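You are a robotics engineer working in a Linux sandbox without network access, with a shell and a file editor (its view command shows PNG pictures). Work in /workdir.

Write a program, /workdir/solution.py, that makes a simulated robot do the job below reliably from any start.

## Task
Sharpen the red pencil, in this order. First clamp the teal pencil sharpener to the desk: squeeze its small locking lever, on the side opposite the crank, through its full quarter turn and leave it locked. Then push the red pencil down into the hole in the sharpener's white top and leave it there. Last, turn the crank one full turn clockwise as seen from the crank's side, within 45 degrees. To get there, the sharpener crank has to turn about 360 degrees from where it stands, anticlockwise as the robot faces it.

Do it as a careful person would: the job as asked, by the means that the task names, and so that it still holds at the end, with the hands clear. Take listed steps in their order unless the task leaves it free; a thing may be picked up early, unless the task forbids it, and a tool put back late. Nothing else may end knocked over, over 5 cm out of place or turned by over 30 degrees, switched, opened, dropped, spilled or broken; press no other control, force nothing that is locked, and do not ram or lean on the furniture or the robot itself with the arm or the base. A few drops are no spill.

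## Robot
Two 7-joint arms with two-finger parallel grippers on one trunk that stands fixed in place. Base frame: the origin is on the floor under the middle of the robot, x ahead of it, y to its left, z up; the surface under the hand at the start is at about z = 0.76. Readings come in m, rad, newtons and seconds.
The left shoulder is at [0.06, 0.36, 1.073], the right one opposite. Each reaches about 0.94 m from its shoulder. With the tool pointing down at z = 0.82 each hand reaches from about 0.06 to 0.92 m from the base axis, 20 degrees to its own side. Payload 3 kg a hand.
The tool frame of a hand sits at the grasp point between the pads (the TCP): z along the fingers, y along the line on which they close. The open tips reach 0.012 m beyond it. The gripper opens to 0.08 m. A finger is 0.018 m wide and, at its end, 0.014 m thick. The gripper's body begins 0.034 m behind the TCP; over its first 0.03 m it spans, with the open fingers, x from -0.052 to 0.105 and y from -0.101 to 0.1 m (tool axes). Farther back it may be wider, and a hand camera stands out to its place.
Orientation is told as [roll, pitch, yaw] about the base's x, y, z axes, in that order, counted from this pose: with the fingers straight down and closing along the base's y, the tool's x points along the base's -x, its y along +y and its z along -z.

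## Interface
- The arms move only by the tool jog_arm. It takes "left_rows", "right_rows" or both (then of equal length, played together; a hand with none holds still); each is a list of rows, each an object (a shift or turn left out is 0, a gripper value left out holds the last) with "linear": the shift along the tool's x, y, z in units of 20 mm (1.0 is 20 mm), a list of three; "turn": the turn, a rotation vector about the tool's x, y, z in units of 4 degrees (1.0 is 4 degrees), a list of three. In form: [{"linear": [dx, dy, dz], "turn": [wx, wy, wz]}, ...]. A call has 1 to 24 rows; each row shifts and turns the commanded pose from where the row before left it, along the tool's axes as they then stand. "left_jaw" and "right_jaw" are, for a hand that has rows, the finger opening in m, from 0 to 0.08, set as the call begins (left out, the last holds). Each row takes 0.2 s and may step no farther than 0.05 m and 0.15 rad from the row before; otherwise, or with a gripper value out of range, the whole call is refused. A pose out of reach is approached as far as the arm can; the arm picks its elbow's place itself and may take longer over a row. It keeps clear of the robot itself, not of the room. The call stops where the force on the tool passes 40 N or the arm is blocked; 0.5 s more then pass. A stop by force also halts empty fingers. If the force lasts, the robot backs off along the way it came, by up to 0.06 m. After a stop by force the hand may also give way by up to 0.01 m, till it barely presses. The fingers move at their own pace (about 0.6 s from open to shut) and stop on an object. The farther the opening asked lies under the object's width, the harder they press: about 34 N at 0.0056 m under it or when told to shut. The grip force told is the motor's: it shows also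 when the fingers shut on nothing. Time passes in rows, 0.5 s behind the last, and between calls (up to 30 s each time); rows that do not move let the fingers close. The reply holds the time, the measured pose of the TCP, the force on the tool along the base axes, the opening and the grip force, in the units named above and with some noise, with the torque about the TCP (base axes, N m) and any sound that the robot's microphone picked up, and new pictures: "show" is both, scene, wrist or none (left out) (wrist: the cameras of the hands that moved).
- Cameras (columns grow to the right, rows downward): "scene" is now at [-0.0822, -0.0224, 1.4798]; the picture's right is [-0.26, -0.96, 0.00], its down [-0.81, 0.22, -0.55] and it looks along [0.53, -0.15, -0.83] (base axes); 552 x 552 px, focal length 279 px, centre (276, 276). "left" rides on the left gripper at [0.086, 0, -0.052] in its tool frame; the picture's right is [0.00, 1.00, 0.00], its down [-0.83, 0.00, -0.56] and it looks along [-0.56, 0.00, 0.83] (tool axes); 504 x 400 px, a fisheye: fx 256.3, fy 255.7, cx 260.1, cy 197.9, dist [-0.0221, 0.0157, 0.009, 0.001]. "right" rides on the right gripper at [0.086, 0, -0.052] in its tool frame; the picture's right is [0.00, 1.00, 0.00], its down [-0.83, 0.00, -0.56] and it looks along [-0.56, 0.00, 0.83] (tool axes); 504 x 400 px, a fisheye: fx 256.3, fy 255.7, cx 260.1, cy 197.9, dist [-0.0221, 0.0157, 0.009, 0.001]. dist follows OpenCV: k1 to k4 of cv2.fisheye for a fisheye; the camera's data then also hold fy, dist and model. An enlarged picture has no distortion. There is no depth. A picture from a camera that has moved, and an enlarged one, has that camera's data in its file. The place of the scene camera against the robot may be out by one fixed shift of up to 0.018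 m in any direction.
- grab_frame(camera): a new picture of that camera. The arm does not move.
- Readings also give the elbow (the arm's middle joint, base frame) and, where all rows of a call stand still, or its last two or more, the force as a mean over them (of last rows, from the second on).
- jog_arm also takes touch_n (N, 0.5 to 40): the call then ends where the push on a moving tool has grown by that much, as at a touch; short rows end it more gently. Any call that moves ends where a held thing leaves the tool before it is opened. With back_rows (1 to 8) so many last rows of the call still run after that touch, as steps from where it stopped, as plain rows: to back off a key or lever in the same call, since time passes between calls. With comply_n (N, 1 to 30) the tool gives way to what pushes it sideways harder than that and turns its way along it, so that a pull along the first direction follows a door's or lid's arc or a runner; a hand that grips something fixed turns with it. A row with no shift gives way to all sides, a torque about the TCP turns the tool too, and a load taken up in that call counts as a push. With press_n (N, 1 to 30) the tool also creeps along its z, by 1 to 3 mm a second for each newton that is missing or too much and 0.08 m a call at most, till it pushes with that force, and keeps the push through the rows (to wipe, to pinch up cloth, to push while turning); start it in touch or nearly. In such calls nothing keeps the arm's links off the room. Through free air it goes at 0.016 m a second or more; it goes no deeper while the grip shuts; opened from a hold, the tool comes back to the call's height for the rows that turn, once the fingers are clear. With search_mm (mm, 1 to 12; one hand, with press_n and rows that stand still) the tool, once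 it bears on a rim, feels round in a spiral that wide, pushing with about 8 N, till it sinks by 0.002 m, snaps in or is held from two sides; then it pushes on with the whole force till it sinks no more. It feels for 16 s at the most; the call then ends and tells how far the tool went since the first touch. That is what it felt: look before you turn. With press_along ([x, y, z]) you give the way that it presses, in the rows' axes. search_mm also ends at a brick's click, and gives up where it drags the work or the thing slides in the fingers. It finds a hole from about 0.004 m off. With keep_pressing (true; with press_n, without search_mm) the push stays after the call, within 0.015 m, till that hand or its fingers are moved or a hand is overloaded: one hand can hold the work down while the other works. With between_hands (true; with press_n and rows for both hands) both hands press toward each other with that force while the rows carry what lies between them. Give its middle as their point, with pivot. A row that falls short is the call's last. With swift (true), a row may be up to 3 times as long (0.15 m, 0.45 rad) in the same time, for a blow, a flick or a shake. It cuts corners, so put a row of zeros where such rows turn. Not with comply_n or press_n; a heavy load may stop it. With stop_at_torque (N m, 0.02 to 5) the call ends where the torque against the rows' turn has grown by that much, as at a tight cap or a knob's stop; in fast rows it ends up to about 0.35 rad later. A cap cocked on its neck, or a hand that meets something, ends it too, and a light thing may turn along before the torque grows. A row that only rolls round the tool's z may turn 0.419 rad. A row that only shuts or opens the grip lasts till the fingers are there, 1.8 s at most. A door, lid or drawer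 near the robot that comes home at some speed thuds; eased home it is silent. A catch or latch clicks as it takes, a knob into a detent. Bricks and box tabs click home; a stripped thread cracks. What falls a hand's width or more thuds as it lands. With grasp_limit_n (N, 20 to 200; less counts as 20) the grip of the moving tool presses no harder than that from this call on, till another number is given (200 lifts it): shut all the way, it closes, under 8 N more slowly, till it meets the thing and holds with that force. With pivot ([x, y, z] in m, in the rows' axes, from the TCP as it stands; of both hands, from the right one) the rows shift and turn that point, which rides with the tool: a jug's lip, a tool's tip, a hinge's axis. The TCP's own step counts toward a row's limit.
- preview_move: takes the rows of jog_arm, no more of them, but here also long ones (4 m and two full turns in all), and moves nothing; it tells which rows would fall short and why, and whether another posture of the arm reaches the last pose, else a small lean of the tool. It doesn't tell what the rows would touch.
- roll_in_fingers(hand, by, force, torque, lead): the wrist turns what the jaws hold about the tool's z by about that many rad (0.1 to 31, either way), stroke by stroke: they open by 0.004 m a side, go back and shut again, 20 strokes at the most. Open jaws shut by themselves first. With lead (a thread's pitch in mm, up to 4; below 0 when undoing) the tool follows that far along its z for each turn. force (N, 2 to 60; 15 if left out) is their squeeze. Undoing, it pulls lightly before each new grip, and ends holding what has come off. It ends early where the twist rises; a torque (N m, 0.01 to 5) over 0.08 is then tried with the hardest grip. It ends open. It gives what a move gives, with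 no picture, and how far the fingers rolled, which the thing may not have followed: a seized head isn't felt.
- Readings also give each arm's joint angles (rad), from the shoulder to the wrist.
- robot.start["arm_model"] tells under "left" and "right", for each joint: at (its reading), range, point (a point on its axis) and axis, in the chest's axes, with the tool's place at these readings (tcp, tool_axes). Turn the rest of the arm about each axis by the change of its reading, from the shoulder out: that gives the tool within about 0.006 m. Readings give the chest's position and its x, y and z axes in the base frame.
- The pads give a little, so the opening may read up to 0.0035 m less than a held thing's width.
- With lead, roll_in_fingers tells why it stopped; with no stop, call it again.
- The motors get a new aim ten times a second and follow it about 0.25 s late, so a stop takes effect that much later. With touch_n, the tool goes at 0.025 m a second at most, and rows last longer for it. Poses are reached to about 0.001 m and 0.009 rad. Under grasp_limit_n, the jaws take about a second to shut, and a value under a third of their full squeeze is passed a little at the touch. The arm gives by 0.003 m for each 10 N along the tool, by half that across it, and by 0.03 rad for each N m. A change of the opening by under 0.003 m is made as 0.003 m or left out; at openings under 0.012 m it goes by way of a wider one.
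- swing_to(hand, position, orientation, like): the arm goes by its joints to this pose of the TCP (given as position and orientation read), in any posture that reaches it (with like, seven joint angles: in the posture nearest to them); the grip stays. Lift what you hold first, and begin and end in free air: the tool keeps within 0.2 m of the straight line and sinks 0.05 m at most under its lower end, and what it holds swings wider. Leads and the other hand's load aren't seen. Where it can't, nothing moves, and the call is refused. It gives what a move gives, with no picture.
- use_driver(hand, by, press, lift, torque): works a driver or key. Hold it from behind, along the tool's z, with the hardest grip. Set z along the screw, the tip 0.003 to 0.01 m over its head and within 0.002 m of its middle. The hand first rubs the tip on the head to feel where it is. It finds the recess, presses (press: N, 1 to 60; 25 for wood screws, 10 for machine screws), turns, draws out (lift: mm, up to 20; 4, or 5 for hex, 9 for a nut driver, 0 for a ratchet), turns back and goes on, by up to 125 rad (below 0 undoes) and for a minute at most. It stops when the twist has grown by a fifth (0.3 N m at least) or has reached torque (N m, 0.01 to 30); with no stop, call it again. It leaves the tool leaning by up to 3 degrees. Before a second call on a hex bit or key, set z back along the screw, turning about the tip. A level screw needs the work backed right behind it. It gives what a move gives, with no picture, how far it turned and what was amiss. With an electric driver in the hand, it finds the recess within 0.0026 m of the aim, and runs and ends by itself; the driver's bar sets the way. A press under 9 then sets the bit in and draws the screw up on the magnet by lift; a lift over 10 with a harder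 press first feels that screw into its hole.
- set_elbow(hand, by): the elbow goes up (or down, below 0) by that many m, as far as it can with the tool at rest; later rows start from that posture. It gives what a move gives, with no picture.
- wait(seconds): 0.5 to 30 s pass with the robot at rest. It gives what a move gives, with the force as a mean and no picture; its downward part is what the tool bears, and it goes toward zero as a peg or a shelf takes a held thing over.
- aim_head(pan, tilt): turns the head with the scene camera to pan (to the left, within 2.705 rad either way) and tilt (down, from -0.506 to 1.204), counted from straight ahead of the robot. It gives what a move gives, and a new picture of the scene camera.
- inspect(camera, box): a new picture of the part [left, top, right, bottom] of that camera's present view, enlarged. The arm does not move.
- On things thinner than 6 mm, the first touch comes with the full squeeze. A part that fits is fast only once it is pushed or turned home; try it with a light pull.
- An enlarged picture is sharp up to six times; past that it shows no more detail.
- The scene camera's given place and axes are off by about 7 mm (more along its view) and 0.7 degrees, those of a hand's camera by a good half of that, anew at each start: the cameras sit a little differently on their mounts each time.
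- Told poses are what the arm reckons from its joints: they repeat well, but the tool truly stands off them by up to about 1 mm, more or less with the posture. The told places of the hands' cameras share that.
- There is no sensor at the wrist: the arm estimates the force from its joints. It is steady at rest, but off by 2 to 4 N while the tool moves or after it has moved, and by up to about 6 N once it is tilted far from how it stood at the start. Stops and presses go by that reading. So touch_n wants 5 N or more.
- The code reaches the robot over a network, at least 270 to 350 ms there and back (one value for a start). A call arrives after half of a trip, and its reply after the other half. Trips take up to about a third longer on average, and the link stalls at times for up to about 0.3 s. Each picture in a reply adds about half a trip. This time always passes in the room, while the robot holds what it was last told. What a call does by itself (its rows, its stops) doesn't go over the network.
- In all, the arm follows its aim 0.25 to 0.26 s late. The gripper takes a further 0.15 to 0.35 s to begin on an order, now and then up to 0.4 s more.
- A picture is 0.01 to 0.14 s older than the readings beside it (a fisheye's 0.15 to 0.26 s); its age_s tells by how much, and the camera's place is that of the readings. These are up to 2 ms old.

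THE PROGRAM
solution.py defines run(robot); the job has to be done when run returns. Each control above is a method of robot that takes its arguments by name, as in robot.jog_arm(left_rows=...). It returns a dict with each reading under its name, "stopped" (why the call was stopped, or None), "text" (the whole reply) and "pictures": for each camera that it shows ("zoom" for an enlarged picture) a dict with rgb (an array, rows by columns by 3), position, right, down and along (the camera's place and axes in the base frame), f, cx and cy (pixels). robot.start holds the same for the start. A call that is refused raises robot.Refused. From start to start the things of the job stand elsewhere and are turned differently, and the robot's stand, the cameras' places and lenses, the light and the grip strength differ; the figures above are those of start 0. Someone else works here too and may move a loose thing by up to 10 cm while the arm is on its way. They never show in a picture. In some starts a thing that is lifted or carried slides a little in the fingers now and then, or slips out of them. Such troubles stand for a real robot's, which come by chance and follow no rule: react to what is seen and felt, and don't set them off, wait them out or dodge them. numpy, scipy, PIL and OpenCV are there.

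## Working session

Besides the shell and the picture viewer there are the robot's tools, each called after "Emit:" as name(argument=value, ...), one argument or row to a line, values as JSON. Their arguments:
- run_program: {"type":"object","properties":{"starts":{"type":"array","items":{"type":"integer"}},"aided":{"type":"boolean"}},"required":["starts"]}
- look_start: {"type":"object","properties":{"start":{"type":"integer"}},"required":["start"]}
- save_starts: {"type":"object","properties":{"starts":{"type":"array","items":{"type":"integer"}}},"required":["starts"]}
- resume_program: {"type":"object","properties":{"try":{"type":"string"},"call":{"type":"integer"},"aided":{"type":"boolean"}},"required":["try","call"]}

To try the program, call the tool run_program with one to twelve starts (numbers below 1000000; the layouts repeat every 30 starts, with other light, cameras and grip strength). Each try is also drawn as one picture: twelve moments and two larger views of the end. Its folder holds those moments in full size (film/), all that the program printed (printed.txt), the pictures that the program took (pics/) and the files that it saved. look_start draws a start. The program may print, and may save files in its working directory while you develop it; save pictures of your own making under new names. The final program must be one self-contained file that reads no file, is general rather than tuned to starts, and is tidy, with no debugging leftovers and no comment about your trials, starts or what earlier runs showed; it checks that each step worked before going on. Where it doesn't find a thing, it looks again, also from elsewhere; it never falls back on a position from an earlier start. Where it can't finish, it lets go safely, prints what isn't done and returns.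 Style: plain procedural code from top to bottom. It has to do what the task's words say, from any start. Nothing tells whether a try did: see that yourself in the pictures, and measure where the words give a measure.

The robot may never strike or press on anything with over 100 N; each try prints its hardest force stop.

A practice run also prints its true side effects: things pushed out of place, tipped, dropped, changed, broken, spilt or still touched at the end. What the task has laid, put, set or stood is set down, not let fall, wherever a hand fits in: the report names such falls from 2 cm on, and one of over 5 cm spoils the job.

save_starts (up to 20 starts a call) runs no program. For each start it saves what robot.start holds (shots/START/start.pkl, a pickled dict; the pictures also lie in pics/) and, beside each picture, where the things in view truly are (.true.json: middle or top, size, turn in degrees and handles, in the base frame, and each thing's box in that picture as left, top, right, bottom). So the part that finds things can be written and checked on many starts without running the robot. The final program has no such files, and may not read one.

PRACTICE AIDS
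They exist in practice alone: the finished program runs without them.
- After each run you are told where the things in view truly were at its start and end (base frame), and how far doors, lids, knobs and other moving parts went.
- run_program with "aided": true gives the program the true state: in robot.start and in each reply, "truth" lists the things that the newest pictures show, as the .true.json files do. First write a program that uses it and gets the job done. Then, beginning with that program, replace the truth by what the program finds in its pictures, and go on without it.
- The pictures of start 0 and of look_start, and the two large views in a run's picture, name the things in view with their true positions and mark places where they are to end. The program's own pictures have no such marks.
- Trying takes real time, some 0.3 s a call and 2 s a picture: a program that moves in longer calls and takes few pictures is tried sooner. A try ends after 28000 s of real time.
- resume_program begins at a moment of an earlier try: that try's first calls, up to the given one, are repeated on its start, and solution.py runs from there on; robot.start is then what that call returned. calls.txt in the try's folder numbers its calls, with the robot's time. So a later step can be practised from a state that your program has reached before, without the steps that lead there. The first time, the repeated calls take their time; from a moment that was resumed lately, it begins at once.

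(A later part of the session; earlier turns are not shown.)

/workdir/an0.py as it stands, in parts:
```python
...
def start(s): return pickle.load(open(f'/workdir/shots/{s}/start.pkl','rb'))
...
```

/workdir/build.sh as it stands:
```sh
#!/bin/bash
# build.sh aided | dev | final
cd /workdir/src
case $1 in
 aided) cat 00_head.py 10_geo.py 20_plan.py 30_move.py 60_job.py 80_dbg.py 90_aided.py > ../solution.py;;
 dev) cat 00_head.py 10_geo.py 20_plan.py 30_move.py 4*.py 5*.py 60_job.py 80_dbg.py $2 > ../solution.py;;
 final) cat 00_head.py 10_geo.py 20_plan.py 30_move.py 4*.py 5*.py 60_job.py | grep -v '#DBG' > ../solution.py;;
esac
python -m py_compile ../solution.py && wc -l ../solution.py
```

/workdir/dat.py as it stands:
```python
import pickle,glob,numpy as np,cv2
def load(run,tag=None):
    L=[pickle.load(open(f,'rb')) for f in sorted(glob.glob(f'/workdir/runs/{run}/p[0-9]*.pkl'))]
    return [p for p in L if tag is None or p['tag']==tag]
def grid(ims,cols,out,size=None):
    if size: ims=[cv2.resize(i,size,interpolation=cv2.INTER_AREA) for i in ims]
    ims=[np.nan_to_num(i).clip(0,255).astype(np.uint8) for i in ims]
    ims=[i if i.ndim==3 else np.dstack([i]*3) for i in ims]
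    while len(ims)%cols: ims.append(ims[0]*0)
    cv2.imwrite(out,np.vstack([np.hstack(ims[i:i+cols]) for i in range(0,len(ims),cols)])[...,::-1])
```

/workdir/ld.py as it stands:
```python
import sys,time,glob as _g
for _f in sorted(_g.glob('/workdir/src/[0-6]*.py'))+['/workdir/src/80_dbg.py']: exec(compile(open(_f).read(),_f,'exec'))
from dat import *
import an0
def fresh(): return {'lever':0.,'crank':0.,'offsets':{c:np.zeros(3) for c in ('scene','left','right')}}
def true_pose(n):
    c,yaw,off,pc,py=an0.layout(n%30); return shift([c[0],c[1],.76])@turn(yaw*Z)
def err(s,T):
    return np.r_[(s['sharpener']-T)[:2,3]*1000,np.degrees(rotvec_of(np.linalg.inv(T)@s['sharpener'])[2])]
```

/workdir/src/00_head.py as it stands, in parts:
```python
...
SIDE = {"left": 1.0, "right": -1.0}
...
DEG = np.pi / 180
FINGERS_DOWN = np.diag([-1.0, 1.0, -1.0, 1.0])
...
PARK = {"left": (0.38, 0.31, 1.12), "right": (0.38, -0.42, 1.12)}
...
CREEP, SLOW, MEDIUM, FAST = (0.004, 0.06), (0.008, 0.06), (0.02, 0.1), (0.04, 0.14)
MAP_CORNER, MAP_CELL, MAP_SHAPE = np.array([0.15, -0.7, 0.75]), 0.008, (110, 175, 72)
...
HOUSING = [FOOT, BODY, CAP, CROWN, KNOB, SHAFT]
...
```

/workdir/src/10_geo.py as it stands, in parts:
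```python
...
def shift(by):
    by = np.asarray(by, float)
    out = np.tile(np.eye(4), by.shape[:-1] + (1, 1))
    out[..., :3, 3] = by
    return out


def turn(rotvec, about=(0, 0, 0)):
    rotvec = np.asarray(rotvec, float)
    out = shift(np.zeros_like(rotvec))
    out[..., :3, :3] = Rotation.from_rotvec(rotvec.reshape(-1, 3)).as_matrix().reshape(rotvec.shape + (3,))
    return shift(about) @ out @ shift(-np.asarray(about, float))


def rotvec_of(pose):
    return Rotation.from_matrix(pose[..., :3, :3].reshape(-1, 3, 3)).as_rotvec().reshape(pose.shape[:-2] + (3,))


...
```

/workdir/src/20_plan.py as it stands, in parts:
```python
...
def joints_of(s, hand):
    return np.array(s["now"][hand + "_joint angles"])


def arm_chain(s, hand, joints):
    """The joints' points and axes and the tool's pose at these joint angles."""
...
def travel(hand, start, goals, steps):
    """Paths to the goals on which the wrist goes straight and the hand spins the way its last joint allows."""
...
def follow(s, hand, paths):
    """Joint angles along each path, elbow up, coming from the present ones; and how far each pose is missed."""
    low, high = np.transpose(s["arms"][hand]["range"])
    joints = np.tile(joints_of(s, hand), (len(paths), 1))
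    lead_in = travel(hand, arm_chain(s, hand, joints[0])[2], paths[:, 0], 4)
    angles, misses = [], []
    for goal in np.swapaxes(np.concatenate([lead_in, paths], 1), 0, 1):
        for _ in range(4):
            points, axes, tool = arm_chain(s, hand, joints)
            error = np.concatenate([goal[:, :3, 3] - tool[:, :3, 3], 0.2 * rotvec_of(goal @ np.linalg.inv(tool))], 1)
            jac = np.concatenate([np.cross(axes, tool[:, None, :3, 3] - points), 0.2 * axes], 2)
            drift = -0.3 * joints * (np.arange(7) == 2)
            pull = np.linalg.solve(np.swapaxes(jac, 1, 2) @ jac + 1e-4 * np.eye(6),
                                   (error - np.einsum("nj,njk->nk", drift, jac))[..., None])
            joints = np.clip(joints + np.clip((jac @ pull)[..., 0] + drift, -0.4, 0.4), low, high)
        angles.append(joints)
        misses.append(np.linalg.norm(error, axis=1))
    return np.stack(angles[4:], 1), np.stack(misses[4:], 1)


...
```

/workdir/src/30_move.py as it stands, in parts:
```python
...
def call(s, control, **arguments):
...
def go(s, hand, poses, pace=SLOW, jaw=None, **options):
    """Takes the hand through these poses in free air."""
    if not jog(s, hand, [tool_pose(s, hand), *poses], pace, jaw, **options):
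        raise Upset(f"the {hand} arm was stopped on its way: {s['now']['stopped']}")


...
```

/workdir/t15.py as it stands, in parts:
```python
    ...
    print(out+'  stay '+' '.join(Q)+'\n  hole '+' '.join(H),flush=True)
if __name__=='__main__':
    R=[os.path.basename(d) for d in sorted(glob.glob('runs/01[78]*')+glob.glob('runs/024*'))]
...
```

Emit:
run_program(
  starts=[4,8],
)

```text
start 4: the program ran to its end; ended at 631 s after 286 calls; force stops 0; side effects: none; picture: runs/032_start4/film.png
truly, at the start (base frame, m): suction lever middle [0.6, 0.195, 0.803], turned to 0.0 degrees (shut 0.0, open 90.0); coloured pencil middle [0.423, 0.178, 0.763], turned 107.0 degrees; sharpener hole top [0.6, 0.15, 0.845], turned 0.0 degrees; sharpener crank middle [0.6, 0.098, 0.851], turned to 0.0 degrees (shut 0.0, open 360.0); the mystery of the old mill cover middle [0.462, 0.518, 0.804], turned to -0.0 degrees (shut 0.0, open 178.0); paperback book middle [0.462, 0.518, 0.799], turned -49.0 degrees; hattie and the kite cover middle [0.46, 0.516, 0.794], turned to -0.0 degrees (shut 0.0, open 178.0); paperback book middle [0.46, 0.516, 0.787], turned -49.0 degrees; paperback book middle [0.46, 0.516, 0.778], turned -49.0 degrees; puzzle club cover middle [0.459, 0.515, 0.775], turned to -0.0 degrees (shut 0.0, open 178.0); paperback book middle [0.459, 0.515, 0.772], turned -48.0 degrees; the lilac summer cover middle [0.458, 0.514, 0.769], turned to -0.0 degrees (shut 0.0, open 178.0); tied bunch of flowers middle [0.326, 0.708, 0.993], turned 0.0 degrees; paperback book middle [0.457, 0.514, 0.764], turned -49.0 degrees; scribbled card middle [0.6, 0.31, 0.76], its own corners [[0.544, 0.359, 0.76], [0.583, 0.238, 0.76], [0.656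, 0.261, 0.76], [0.617, 0.382, 0.76]], 100% lying open; pencil sharpener middle [0.6, 0.15, 0.82], turned 0.0 degrees
truly, at the end (base frame, m): suction lever middle [0.6, 0.195, 0.803], turned to 0.0 degrees (shut 0.0, open 90.0); coloured pencil middle [0.423, 0.178, 0.763], turned 107.0 degrees; sharpener hole top [0.6, 0.15, 0.845], turned 0.0 degrees; sharpener crank middle [0.6, 0.098, 0.851], turned to 0.0 degrees (shut 0.0, open 360.0); coloured pencil middle [0.38, -0.451, 0.763], turned 90.0 degrees; coloured pencil middle [0.45, -0.401, 0.763], turned 90.0 degrees; the mystery of the old mill cover middle [0.462, 0.518, 0.804], turned to -0.0 degrees (shut 0.0, open 178.0); paperback book middle [0.462, 0.518, 0.799], turned -49.0 degrees; hattie and the kite cover middle [0.46, 0.516, 0.794], turned to -0.0 degrees (shut 0.0, open 178.0); paperback book middle [0.46, 0.516, 0.787], turned -49.0 degrees; notepad middle [0.56, -0.44, 0.764], turned -88.0 degrees; pencil sharpener middle [0.6, 0.15, 0.82], turned 0.0 degrees; paperback book middle [0.46, 0.516, 0.778], turned -49.0 degrees; puzzle club cover middle [0.459, 0.515, 0.775], turned to -0.0 degrees (shut 0.0, open 178.0); felt board eraser middle [0.555, -0.56, 0.776], turned 8.0 degrees; paperback book middle [0.459, 0.515, 0.772], turned -48.0 degrees
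truly, parts that move: suction lever turns from 0 (shut) to 90 (open) degrees: 0 at the start, 0 to 0 on the way, 0 at the end; sharpener crank turns from 0 (shut) to 360 (open) degrees: 0 at the start, 0 to 0 on the way, 0 at the end; the mystery of the old mill cover turns from 0 (shut) to 178 (open) degrees: -0 at the start, -0 to -0 on the way, -0 at the end; hattie and the kite cover turns from 0 (shut) to 178 (open) degrees: -0 at the start, -0 to -0 on the way, -0 at the end; puzzle club cover turns from 0 (shut) to 178 (open) degrees: -0 at the start, -0 to -0 on the way, -0 at the end; the lilac summer cover turns from 0 (shut) to 178 (open) degrees: -0 at the start, -0 to -0 on the way, -0 at the end; dial turns from 0 (shut) to 355 (open) degrees: 0 at the start, 0 to 0 on the way, 0 at the end; winding key turns from 0 (shut) to 1440 (open) degrees: -0 at the start, -0 to -0 on the way, -0 at the end
{'stopped': None, 'text': 'every row is in reach', 'every row is in reach': ''}

start 8: the program ran to its end; ended at 606 s after 283 calls; force stops 0; side effects: none; picture: runs/032_start8/film.png
truly, at the start (base frame, m): suction lever middle [0.616, 0.003, 0.803], turned to 0.0 degrees (shut 0.0, open 90.0); coloured pencil middle [0.381, -0.026, 0.763], turned -28.0 degrees; sharpener hole top [0.623, -0.041, 0.845], turned 9.0 degrees; sharpener crank middle [0.631, -0.092, 0.851], turned to 0.0 degrees (shut 0.0, open 360.0); scribbled card middle [0.6, 0.31, 0.76], its own corners [[0.544, 0.359, 0.76], [0.583, 0.238, 0.76], [0.656, 0.261, 0.76], [0.617, 0.382, 0.76]], 100% lying open; pencil sharpener middle [0.623, -0.041, 0.82], turned 9.0 degrees; shavings tray middle [0.612, -0.043, 0.789], turned 9.0 degrees; reading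 record card middle [0.56, -0.295, 0.76], turned -90.0 degrees; coloured pencil middle [0.45, -0.401, 0.763], turned 90.0 degrees; rubber stamp middle [0.67, -0.22, 0.799], turned -78.0 degrees; notepad middle [0.56, -0.44, 0.764], turned -88.0 degrees; the mystery of the old mill cover middle [0.462, 0.518, 0.804], turned to -0.0 degrees (shut 0.0, open 178.0); paperback book middle [0.462, 0.518, 0.799], turned -49.0 degrees; hattie and the kite cover middle [0.46, 0.516, 0.794], turned to -0.0 degrees (shut 0.0, open 178.0); paperback book middle [0.46, 0.516, 0.787], turned -49.0 degrees; coloured pencil middle [0.38, -0.451, 0.763], turned 90.0 degrees
truly, at the end (base frame, m): suction lever middle [0.616, 0.003, 0.803], turned to 0.0 degrees (shut 0.0, open 90.0); coloured pencil middle [0.381, -0.026, 0.763], turned -28.0 degrees; sharpener hole top [0.623, -0.041, 0.845], turned 9.0 degrees; sharpener crank middle [0.631, -0.092, 0.851], turned to 0.0 degrees (shut 0.0, open 360.0); coloured pencil middle [0.38, -0.451, 0.763], turned 90.0 degrees; coloured pencil middle [0.45, -0.401, 0.763], turned 90.0 degrees; the mystery of the old mill cover middle [0.462, 0.518, 0.804], turned to -0.0 degrees (shut 0.0, open 178.0); paperback book middle [0.462, 0.518, 0.799], turned -49.0 degrees; hattie and the kite cover middle [0.46, 0.516, 0.794], turned to -0.0 degrees (shut 0.0, open 178.0); paperback book middle [0.46, 0.516, 0.787], turned -49.0 degrees; notepad middle [0.56, -0.44, 0.764], turned -88.0 degrees; paperback book middle [0.46, 0.516, 0.778], turned -49.0 degrees; puzzle club cover middle [0.459, 0.515, 0.775], turned to -0.0 degrees (shut 0.0, open 178.0); felt board eraser middle [0.555, -0.56, 0.776], turned 8.0 degrees; paperback book middle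 [0.459, 0.515, 0.772], turned -48.0 degrees; the lilac summer cover middle [0.458, 0.514, 0.769], turned to -0.0 degrees (shut 0.0, open 178.0)
truly, parts that move: suction lever turns from 0 (shut) to 90 (open) degrees: 0 at the start, 0 to 0 on the way, 0 at the end; sharpener crank turns from 0 (shut) to 360 (open) degrees: 0 at the start, 0 to 0 on the way, 0 at the end; the mystery of the old mill cover turns from 0 (shut) to 178 (open) degrees: -0 at the start, -0 to -0 on the way, -0 at the end; hattie and the kite cover turns from 0 (shut) to 178 (open) degrees: -0 at the start, -0 to -0 on the way, -0 at the end; puzzle club cover turns from 0 (shut) to 178 (open) degrees: -0 at the start, -0 to -0 on the way, -0 at the end; the lilac summer cover turns from 0 (shut) to 178 (open) degrees: -0 at the start, -0 to -0 on the way, -0 at the end; winding key turns from 0 (shut) to 1440 (open) degrees: -0 at the start, -0 to -0 on the way, -0 at the end; music box lid turns from 0 (shut) to 100 (open) degrees: -0 at the start, -0 to -0 on the way, -0 at the end
{'stopped': None, 'text': 'every row is in reach', 'every row is in reach': ''}
```

```bash
cd /workdir && cat > t20.py <<'EOF'
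from ld import *
import pickle
data=[]
for d in glob.glob('runs/032*'):
    log,arms,chest=pickle.load(open(d+'/ik.pkl','rb'))
    s={'arms':arms,'chest':shift(chest)}
    for c,a,b,e,stop,t in log:
        if c!='jog_arm': 
            print('swing',a['hand'],b[a['hand']][0],e[a['hand']][0]); continue
        h='left' if 'left_rows' in a else 'right'
        if stop: print('stop',stop); continue
        P=arm_chain(s,h,b[h][0])[2]; path=[]
        for r in a[h+'_rows']:
            P=P@shift(np.array(r['linear'])*.02)@turn(np.array(r['turn'])*4*DEG); path.append(P)
        data.append((h,b[h][0],e[h][0],np.array(path)))
pickle.dump((s,data),open('v/ik.pkl','wb'))
print(len(data))
for h,j0,j1,p in data:
    if np.allclose(p[0],p[-1]) and len(p)>5: print('stand',h,j0,(j1-j0).round(3))
EOF
python t20.py
```

```text
swing right [ 0.25 -0.8  -0.35  2.6  -0.26  1.31  0.06] [ 0.17 -0.78 -0.29  2.61 -0.21  1.3   0.02]
swing right [ 0.25 -0.8  -0.35  2.61 -0.26  1.31  0.07] [ 0.17 -0.78 -0.29  2.61 -0.21  1.3   0.02]
swing right [ 0.28 -0.81 -0.38  2.61 -0.28  1.31  0.07] [ 0.17 -0.78 -0.29  2.61 -0.21  1.29  0.02]
564
stand left [ 0.68 -0.2   0.01  2.41 -0.35  0.71 -2.15] [-0.  0.  0.  0.  0. -0.  0.]
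stand left [ 0.65  0.07  0.03  2.23  1.15  0.4  -1.55] [ 0. -0.  0.  0.  0. -0.  0.]
stand left [0.23 0.41 0.29 1.57 0.19 1.55 0.67] [-0. -0.  0.  0.  0. -0. -0.]
stand left [0.23 0.41 0.35 1.51 0.19 1.4  1.07] [-0.   -0.    0.    0.    0.   -0.01 -0.  ]
stand left [-0.99 -0.25  1.41  2.44 -0.82 -0.08  0.81] [-0.  0.  0.  0.  0. -0. -0.]
stand left [-1.23 -0.62  1.82  2.21 -1.18  0.73  1.64] [ 0.  0. -0.  0. -0. -0.  0.]
stand left [ 0.43  0.31  0.57  1.73 -0.5   1.87 -0.01] [-0. -0.  0.  0.  0.  0.  0.]
stand left [-0.01 -0.17  0.85  2.33 -0.25  0.85  1.45] [ 0.  0. -0.  0.  0.  0. -0.]
stand right [ 0.47  0.07  0.01  1.98 -0.04  1.32  0.12] [-0. -0.  0.  0.  0. -0.  0.]
stand right [ 0.73  0.35 -0.58  1.66  0.61  1.67 -2.44] [ 0. -0.  0.  0.  0. -0.  0.]
stand right [ 1.09  0.04 -0.68  2.15  0.1   1.06 -2.56] [ 0.   -0.    0.    0.    0.   -0.    0.01]
stand right [-0.65 -0.26  1.26  2.72 -0.01 -0.37  0.33] [ 0.  0. -0.  0.  0. -0. -0.]
stand right [ 0.66 -0.1   0.06  2.31 -0.44  1.34 -0.73] [ 0. -0.  0.  0.  0. -0.  0.]
stand right [ 0.99 -0.16 -0.37  2.42 -0.84  0.45 -1.96] [-0.    0.    0.    0.   -0.   -0.    0.01]
stand right [ 1.74 -0.03 -1.32  2.36  1.27  0.98 -2.17] [ 0.  0.  0.  0.  0. -0.  0.]
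stand right [ 1.99 -1.23 -1.45  2.59  0.59 -0.18 -1.58] [ 0. -0.  0.  0.  0. -0.  0.]
stand left [ 0.38  0.16  0.12  1.85  0.41  1.43 -0.04] [-0. -0.  0.  0.  0. -0.  0.]
stand left [ 0.67  0.04 -0.19  2.15  0.6   0.98 -1.8 ] [ 0. -0.  0.  0.  0. -0.  0.]
stand left [ 0.45 -0.02  0.24  2.18 -0.32  1.29 -0.7 ] [ 0. -0.  0.  0.  0.  0. -0.]
stand left [ 1.68 -0.4  -0.95  2.55  1.45  0.03 -1.9 ] [-0.  0.  0.  0. -0.  0.  0.]
stand left [ 0.63  0.04  0.02  2.08  0.12  0.99 -1.32] [ 0.  0.  0.  0.  0. -0.  0.]
stand left [ 0.69  0.2  -0.28  2.07  1.2   0.81 -1.9 ] [ 0. -0.  0.  0.  0. -0.  0.]
stand left [ 0.76 -0.36 -0.17  2.51  0.18  0.72 -0.71] [-0.  0.  0.  0.  0. -0.  0.]
stand left [ 0.72  0.08  0.03  2.01 -0.15  1.14 -0.91] [ 0. -0. -0.  0.  0. -0.  0.]
stand right [ 1.57 -0.15 -1.14  2.32  1.2   0.44 -3.25] [ 0.  0. -0. -0.  0.  0.  0.]
stand right [ 0.46  0.19  0.16  1.85 -0.32  1.2  -1.19] [ 0. -0.  0.  0.  0. -0.  0.]
stand right [ 0.04 -0.39  0.65  2.57 -0.17  0.54  0.9 ] [ 0.  0. -0.  0.  0. -0. -0.]
stand right [ 1.27 -0.08 -1.12  2.28  0.99  1.07 -2.89] [ 0.    0.    0.   -0.    0.    0.    0.01]
stand right [ 0.39 -0.    0.17  2.13  0.    1.36  0.01] [ 0.  0.  0.  0.  0. -0.  0.]
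stand right [ 0.64  0.1  -0.24  2.13  0.53  0.73 -1.28] [-0.  0.  0.  0.  0. -0.  0.]
stand right [ 0.63 -0.06 -0.35  2.16  0.34  0.97 -1.07] [ 0.  0. -0. -0.  0.  0.  0.]
stand right [ 0.34  0.3  -0.05  1.64  0.11  1.66  0.18] [ 0.  0.  0.  0.  0. -0.  0.]
```

```bash
cd /workdir && cat > t21.py <<'EOF'
from ld import *
import pickle
s,data=pickle.load(open('v/ik.pkl','rb'))
def sim(h,j0,paths,w=np.ones(7),gain=0.,iters=3,damp=1e-5):
    low, high = np.transpose(s["arms"][h]["range"]); joints=j0.copy()
    for goal in np.swapaxes(paths,0,1):
        for _ in range(iters):
            points, axes, tool = arm_chain(s, h, joints)
            error = np.concatenate([goal[:, :3, 3] - tool[:, :3, 3], 0.2 * rotvec_of(goal @ np.linalg.inv(tool))], 1)
            jac = np.concatenate([np.cross(axes, tool[:, None, :3, 3] - points), 0.2 * axes], 2)*w[:,None]
            drift = -gain * joints * (np.arange(7) == 2)
            pull = np.linalg.solve(np.swapaxes(jac, 1, 2) @ jac + damp * np.eye(6), (error - np.einsum("nj,njk->nk", drift, jac))[..., None])
            joints = np.clip(joints + np.clip(w*(jac @ pull)[..., 0] + drift, -0.4, 0.4), low, high)
    return joints
B={}
for h in SIDE:
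    D=[d for d in data if d[0]==h]; n=max(len(d[3]) for d in D)
    B[h]=np.array([d[1] for d in D]),np.array([d[2] for d in D]),np.array([np.concatenate([d[3],np.repeat(d[3][-1:],n-len(d[3]),0)]) for d in D])
def errs(**k):
    return np.concatenate([sim(h,B[h][0],B[h][2],**k)-B[h][1] for h in SIDE])
if __name__=='__main__':
    for k in ({},{'gain':.3},{'damp':1e-4},{'damp':1e-3}):
        e=np.abs(errs(**k)).max(1); print(k,np.percentile(e,[50,75,90,95,99,100]))
    r=least_squares(lambda v:errs(w=np.exp(np.r_[0,v])).ravel(),np.zeros(6),loss='soft_l1',f_scale=.02,max_nfev=15)
    print(np.exp(r.x)); e=np.abs(r.fun.reshape(-1,7)).max(1); print(np.percentile(e,[50,75,90,95,99,100]))
    E=errs(); J0=np.concatenate([B[h][0] for h in SIDE]); J1=np.concatenate([B[h][1] for h in SIDE])
    for i in np.argsort(-np.abs(E).max(1))[:12]: print(J0[i],J1[i],E[i])
EOF
python t21.py
```

```text
{} [0.01 0.01 0.02 0.03 0.07 0.56]
{'gain': 0.3} [0.23 0.37 0.6  0.74 1.32 1.44]
{'damp': 0.0001} [0.01 0.01 0.02 0.03 0.06 0.56]
{'damp': 0.001} [0.01 0.01 0.02 0.03 0.07 0.54]
[1.25 1.03 2.29 0.97 0.92 1.02]
[0.01 0.01 0.02 0.03 0.06 0.57]
[ 1.83 -0.3  -1.45  2.72  0.15 -0.48  0.32] [ 2.05 -0.29 -1.68  2.69  0.05 -0.56  0.43] [ 0.56 -0.21 -0.44 -0.12  0.01 -0.01 -0.02]
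[ 0.04 -0.27  0.45  2.62 -0.14  0.18  0.23] [-0.99 -0.25  1.41  2.44 -0.82 -0.08  0.81] [-0.01  0.05 -0.   -0.04 -0.2   0.04  0.17]
[ 0.64 -0.42 -0.42  2.81  0.2   0.12  0.18] [ 1.83 -0.3  -1.45  2.72  0.15 -0.48  0.32] [ 0.03 -0.06 -0.   -0.    0.1  -0.01 -0.12]
[-0.99 -0.25  1.41  2.44 -0.81 -0.08  0.81] [ 0.23 -0.46  0.19  2.68  0.06  0.52  0.1 ] [-0.09 -0.01  0.09 -0.01  0.07  0.01 -0.05]
[-0.25 -0.41  0.64  2.65 -0.78  0.22  1.27] [-0.83 -0.59  1.29  2.45 -1.09  0.11  1.86] [ 0.03  0.06 -0.01 -0.02 -0.09  0.06  0.06]
[-0.31 -0.41  0.71  2.62 -0.59  0.53  0.85] [-0.87 -0.31  1.38  2.41 -1.15  0.63  1.44] [ 0.05  0.08 -0.04 -0.01 -0.06  0.07  0.03]
[-0.64 -0.26  1.26  2.72 -0.01 -0.37  0.33] [ 0.48 -0.63 -0.22  2.85 -0.14  0.47  0.19] [ 0.04 -0.   -0.05 -0.   -0.07  0.01  0.05]
[ 0.45  0.7  -0.27  1.12  0.39  2.2  -2.88] [ 0.64 -0.12 -0.48  2.14  0.03  1.54 -1.38] [ 0.06 -0.01 -0.06  0.   -0.01 -0.01 -0.  ]
[ 1.25 -0.38 -0.89  2.54  0.65  0.76 -1.38] [ 1.74 -0.03 -1.32  2.36  1.27  0.98 -2.17] [ 0.05 -0.01 -0.05  0.   -0.01 -0.01  0.  ]
[ 0.54 -0.3   0.09  2.71  0.27  0.14 -0.12] [ 0.69 -0.06  0.04  2.62  0.28 -0.21 -0.21] [ 0.04  0.   -0.05  0.   -0.04 -0.    0.03]
[ 0.73  0.27 -0.23  1.7   0.45  1.61 -2.45] [ 0.75 -0.27 -0.31  2.28  0.11  1.33 -1.  ] [-0.04  0.01  0.04 -0.01  0.01  0.01 -0.02]
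[ 0.69 -0.06  0.04  2.62  0.28 -0.21 -0.21] [ 0.38 -0.52  0.1   2.74  0.22  0.54 -0.02] [-0.04  0.    0.04 -0.    0.04  0.01 -0.03]
```

```bash
cd /workdir && cat t11.py && cat > t22.py <<'EOF'
from ld import *
import pickle
cases=[]
for d in glob.glob('runs/032*'):
    log,arms,chest=pickle.load(open(d+'/ik.pkl','rb')); s={'arms':arms,'chest':shift(chest)}
    L=[l for l in log if l[0]=='jog_arm']
    for h in SIDE:
        M=[l for l in L if h+'_rows' in l[1]][1:]; M=[l for l in M if np.abs([r['linear']+r['turn'] for r in l[1][h+'_rows']]).max()>1e-9]
        for i in range(0,len(M)-5,6):
            cases.append((h,M[i][2][h][0],M[i+3][3][h][0],M[i+3][3][h][1])); cases.append((h,M[i+4][2][h][0],M[i+5][3][h][0],M[i+5][3][h][1]))
def sim(h,j0,path,parts):
    low, high = np.transpose(s["arms"][h]["range"]); joints=j0[None].copy()
    for goal in path[:,None]:
        for part in parts:
            points, axes, tool = arm_chain(s, h, joints)
            error = np.concatenate([goal[:, :3, 3] - tool[:, :3, 3], 0.2 * rotvec_of(goal @ np.linalg.inv(tool))], 1)
            jac = np.concatenate([np.cross(axes, tool[:, None, :3, 3] - points), 0.2 * axes], 2)
            pull = np.linalg.solve(np.swapaxes(jac, 1, 2) @ jac + 1e-4 * np.eye(6), part*error[..., None])
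            joints = np.clip(joints + np.clip((jac @ pull)[..., 0], -0.4, 0.4), low, high)
    return joints[0]
for n,parts in ((8,(1,1,1,1)),(8,(1/3,1/2,1,1)),(8,(1/2,1,1)),(4,(1/3,1/2,1,1)),(6,(1/3,1/2,1,1)),(6,(1/2,1,1)),(40,(1,1))):
    e=[np.abs(sim(h,j0,travel(h,arm_chain(s,h,j0)[2],T,n),parts)-j1).max() for h,j0,j1,T in cases]
    print(n,parts,np.percentile(e,[50,75,90,95,99,100]))
EOF
python t22.py
cat > src/93_ik.py <<'EOF'

def run(robot):
    s = {"robot": robot, "now": dict(robot.start), "arms": robot.start["arm_model"], "last": "left",
         "chest": shift(robot.start["chest position"]), "room": np.ones(MAP_SHAPE, np.float32),
         "sharpener": shift(-Z), "solids": HOUSING}
    for hand in SIDE:
        go(s, hand, [shift(PARK[hand]) @ FINGERS_DOWN], FAST)
    hand = "right"
    def show(t): print(t, s["now"]["time_s"], joints_of(s, hand), s["now"]["right_elbow"], s["now"]["right_position"], s["now"]["stopped"])
    show("start")
    for like in ([0.4, -0.85, -0.5, 2.6, -0.35, 1.33, 0.15], [-1.0, -0.9, 0.6, 2.6, 0.45, 1.4, -0.6], [2.2, 0.94, -2.54, 2.59, 0.48, 1.41, -0.5], [1.0, -1.3, -0.8, 2.59, -0.8, 1.7, 0.6]):
        for how in ("elbow", "swing"):
            try:
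                call(s, "swing_to", hand=hand, position=list(PARK[hand]), orientation=[0, 0, 0], like=like); show("set")
                if how == "elbow":
                    call(s, "set_elbow", hand=hand, by=0.3)
                else:
                    call(s, "swing_to", hand=hand, position=list(PARK[hand]), orientation=[0, 0, 0], like=[0, -0.75, 0, 2.6, 0, 1.3, 0])
                show(how)
            except Upset as e:
                print(e)
EOF
./build.sh dev 93_ik.py
```

```text
from ld import *
import multiprocessing as mp
G=np.stack(np.meshgrid(*[np.arange(n) for n in MAP_SHAPE],indexing='ij'),-1).astype(np.float32)*MAP_CELL+MAP_CORNER+MAP_CELL/2
def state(n):
    S=an0.start(n); c,yaw,off,pc,py=an0.layout(n)
    s=fresh(); s.update(now=dict(S),arms=S['arm_model'],chest=shift(S['chest position']),solids=HOUSING+[WEB,HANDLE,TAB],sharpener=true_pose(n))
    s['room']=np.minimum.reduce(list(an0.room(G,off,distance_to).values())).astype(np.float32)
    for h in SIDE: s['now'][h+'_joint angles']=follow(s,h,np.array([[shift(PARK[h])@FINGERS_DOWN]*4]))[0][0,-1]
    return s
def one(n):
    s=state(n); home=s['sharpener']
    def cost_at(pose):
        there = supposing(s, sharpener=pose)
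        crowded = lack(room_gap(s, place(pose, skin(s["solids"], 0.02))).min(), 0.04, 0.02)
        return lever_choice(there)[0] + crank_choice(there)[0] + crowded
    c0=cost_at(home); out=f'{n} {home[:2,3]} az{np.degrees(np.arctan2(home[1,0],home[0,0])):.0f} c0 {c0:.1f}'
    if c0>2.2:
        for spin in (-24,0,15,22):
            out+=f' | {spin}: '+' '.join(f'{cost_at(shift(0.038*place(turn(w*DEG*Z),X))@home@turn(spin*DEG*Z)):.1f}' for w in (135,180,225))
    print(out,flush=True)
if __name__=='__main__':
    with mp.Pool(2) as p: p.map(one,range(30),1)
8 (1, 1, 1, 1) [0.02 0.05 0.09 0.12 0.16 0.21]
8 (0.3333333333333333, 0.5, 1, 1) [0.01 0.03 0.04 0.06 0.09 0.19]
8 (0.5, 1, 1) [0.01 0.03 0.06 0.07 0.12 0.2 ]
4 (0.3333333333333333, 0.5, 1, 1) [0.02 0.03 0.08 0.11 0.16 0.18]
6 (0.3333333333333333, 0.5, 1, 1) [0.01 0.03 0.05 0.08 0.11 0.19]
6 (0.5, 1, 1) [0.02 0.04 0.07 0.09 0.14 0.2 ]
40 (1, 1) [0.01 0.02 0.04 0.04 0.11 0.19]
1435 ../solution.py
```

Emit:
run_program(
  starts=[4],
)

```text
start 4: the program ran to its end; ended at 47 s after 18 calls; force stops 0; side effects: none; picture: runs/033_start4/film.png
truly, at the start (base frame, m): suction lever middle [0.6, 0.195, 0.803], turned to 0.0 degrees (shut 0.0, open 90.0); coloured pencil middle [0.423, 0.178, 0.763], turned 107.0 degrees; sharpener hole top [0.6, 0.15, 0.845], turned 0.0 degrees; sharpener crank middle [0.6, 0.098, 0.851], turned to 0.0 degrees (shut 0.0, open 360.0); the mystery of the old mill cover middle [0.462, 0.518, 0.804], turned to -0.0 degrees (shut 0.0, open 178.0); paperback book middle [0.462, 0.518, 0.799], turned -49.0 degrees; hattie and the kite cover middle [0.46, 0.516, 0.794], turned to -0.0 degrees (shut 0.0, open 178.0); paperback book middle [0.46, 0.516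, 0.787], turned -49.0 degrees; paperback book middle [0.46, 0.516, 0.778], turned -49.0 degrees; puzzle club cover middle [0.459, 0.515, 0.775], turned to -0.0 degrees (shut 0.0, open 178.0); paperback book middle [0.459, 0.515, 0.772], turned -48.0 degrees; the lilac summer cover middle [0.458, 0.514, 0.769], turned to -0.0 degrees (shut 0.0, open 178.0); tied bunch of flowers middle [0.326, 0.708, 0.993], turned 0.0 degrees; paperback book middle [0.457, 0.514, 0.764], turned -49.0 degrees; scribbled card middle [0.6, 0.31, 0.76], its own corners [[0.544, 0.359, 0.76], [0.583, 0.238, 0.76], [0.656, 0.261, 0.76], [0.617, 0.382, 0.76]], 100% lying open; pencil sharpener middle [0.6, 0.15, 0.82], turned 0.0 degrees
truly, at the end (base frame, m): suction lever middle [0.6, 0.195, 0.803], turned to 0.0 degrees (shut 0.0, open 90.0); coloured pencil middle [0.423, 0.178, 0.763], turned 107.0 degrees; sharpener hole top [0.6, 0.15, 0.845], turned 0.0 degrees; sharpener crank middle [0.6, 0.098, 0.851], turned to 0.0 degrees (shut 0.0, open 360.0); coloured pencil middle [0.38, -0.451, 0.763], turned 90.0 degrees; coloured pencil middle [0.45, -0.401, 0.763], turned 90.0 degrees; the mystery of the old mill cover middle [0.462, 0.518, 0.804], turned to -0.0 degrees (shut 0.0, open 178.0); paperback book middle [0.462, 0.518, 0.799], turned -49.0 degrees; hattie and the kite cover middle [0.46, 0.516, 0.794], turned to -0.0 degrees (shut 0.0, open 178.0); paperback book middle [0.46, 0.516, 0.787], turned -49.0 degrees; notepad middle [0.56, -0.44, 0.764], turned -88.0 degrees; pencil sharpener middle [0.6, 0.15, 0.82], turned 0.0 degrees; paperback book middle [0.46, 0.516, 0.778], turned -49.0 degrees; puzzle club cover middle [0.459, 0.515, 0.775], turned to -0.0 degrees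 (shut 0.0, open 178.0); felt board eraser middle [0.555, -0.56, 0.776], turned 8.0 degrees; paperback book middle [0.459, 0.515, 0.772], turned -48.0 degrees
truly, parts that move: suction lever turns from 0 (shut) to 90 (open) degrees: 0 at the start, 0 to 0 on the way, 0 at the end; sharpener crank turns from 0 (shut) to 360 (open) degrees: 0 at the start, 0 to 0 on the way, 0 at the end; the mystery of the old mill cover turns from 0 (shut) to 178 (open) degrees: -0 at the start, -0 to -0 on the way, -0 at the end; hattie and the kite cover turns from 0 (shut) to 178 (open) degrees: -0 at the start, -0 to -0 on the way, -0 at the end; puzzle club cover turns from 0 (shut) to 178 (open) degrees: -0 at the start, -0 to -0 on the way, -0 at the end; the lilac summer cover turns from 0 (shut) to 178 (open) degrees: -0 at the start, -0 to -0 on the way, -0 at the end; dial turns from 0 (shut) to 355 (open) degrees: 0 at the start, 0 to 0 on the way, 0 at the end
start 5.5 [ 0.16 -0.78 -0.29  2.61 -0.21  1.3   0.02] [-0.1, -0.41, 1.3529] [0.3798, -0.4197, 1.1202] None
set 7.7 [ 0.38 -0.84 -0.45  2.6  -0.34  1.34  0.15] [-0.099, -0.4631, 1.3389] [0.38, -0.4197, 1.1203] None
elbow 9.2 [ 0.11 -0.77 -0.24  2.61 -0.17  1.29 -0.02] [-0.0991, -0.3969, 1.3559] [0.38, -0.4194, 1.1204] None
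set 10.7 [ 0.38 -0.84 -0.45  2.6  -0.34  1.34  0.15] [-0.0989, -0.4631, 1.3391] [0.3798, -0.4203, 1.1204] None
swing 12.6 [-0.07 -0.75 -0.1   2.62 -0.07  1.27 -0.12] [-0.0948, -0.3583, 1.3601] [0.3797, -0.4206, 1.1193] None
set 15.0 [-0.92 -0.91  0.58  2.59  0.45  1.39 -0.62] [-0.0298, -0.1679, 1.322] [0.3798, -0.4201, 1.1199] None
elbow 16.8 [-0.42 -0.76  0.2   2.61  0.14  1.28 -0.32] [-0.079, -0.2799, 1.3581] [0.3797, -0.4205, 1.1197] None
set 18.6 [-0.92 -0.91  0.58  2.59  0.45  1.39 -0.63] [-0.0299, -0.168, 1.322] [0.3798, -0.4198, 1.1199] None
swing 21.1 [-0.06 -0.75 -0.1   2.62 -0.07  1.27 -0.12] [-0.096, -0.3589, 1.36] [0.3799, -0.4198, 1.1199] None
set 26.7 [ 2.16  0.94 -2.53  2.59  0.49  1.42 -0.67] [-0.0207, -0.1552, 1.314] [0.3796, -0.42, 1.1197] None
elbow 28.4 [ 2.55  0.79 -2.81  2.61  0.24  1.31 -0.42] [-0.066, -0.243, 1.351] [0.3799, -0.42, 1.1197] None
set 30.1 [ 2.16  0.94 -2.53  2.59  0.49  1.42 -0.67] [-0.021, -0.155, 1.3138] [0.3801, -0.4195, 1.1196] None
swing 36.0 [-0.06 -0.75 -0.1   2.62 -0.07  1.27 -0.12] [-0.096, -0.359, 1.3601] [0.3798, -0.4195, 1.1198] None
set 38.8 [ 1.04 -1.26 -0.82  2.54 -0.78  1.69  0.6 ] [-0.033, -0.635, 1.222] [0.3801, -0.4193, 1.1201] None
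elbow 41.2 [ 0.02 -0.76 -0.17  2.62 -0.12  1.28 -0.07] [-0.0979, -0.3772, 1.3581] [0.3799, -0.4197, 1.1195] None
set 43.9 [ 1.03 -1.27 -0.82  2.54 -0.78  1.69  0.61] [-0.034, -0.635, 1.2209] [0.3798, -0.4197, 1.1205] None
swing 46.7 [-0.06 -0.75 -0.1   2.62 -0.07  1.28 -0.12] [-0.0951, -0.3591, 1.3598] [0.38, -0.4196, 1.1203] None
```

```bash
cd /workdir && ls runs/033_start4/film/ && python - <<'EOF'
from ld import *
import pickle
s,_=pickle.load(open('v/ik.pkl','rb'))
a=np.array([ 2.16,0.94,-2.53,2.59,0.49,1.42,-0.67]); b=np.array([-0.06,-0.75,-0.1,2.62,-0.07,1.27,-0.12])
for t in np.linspace(0,1,7):
    p,_,T=arm_chain(s,'right',a+(b-a)*t); print(T[:3,3],p[3])
EOF
```

```text
00_0s.png
01_5s.png
02_5s.png
03_11s.png
04_17s.png
05_27s.png
06_27s.png
07_36s.png
08_41s.png
09_47s.png
10_47s.png
11_47s.png
[ 0.38 -0.42  1.12] [-0.02 -0.15  1.31]
[ 0.36 -0.46  0.99] [ 0.09 -0.19  1.35]
[ 0.32 -0.45  0.91] [ 0.16 -0.27  1.37]
[ 0.32 -0.41  0.89] [ 0.15 -0.36  1.39]
[ 0.35 -0.38  0.93] [ 0.09 -0.42  1.39]
[ 0.38 -0.39  1.01] [-0.   -0.42  1.39]
[ 0.38 -0.42  1.12] [-0.1  -0.36  1.36]
```

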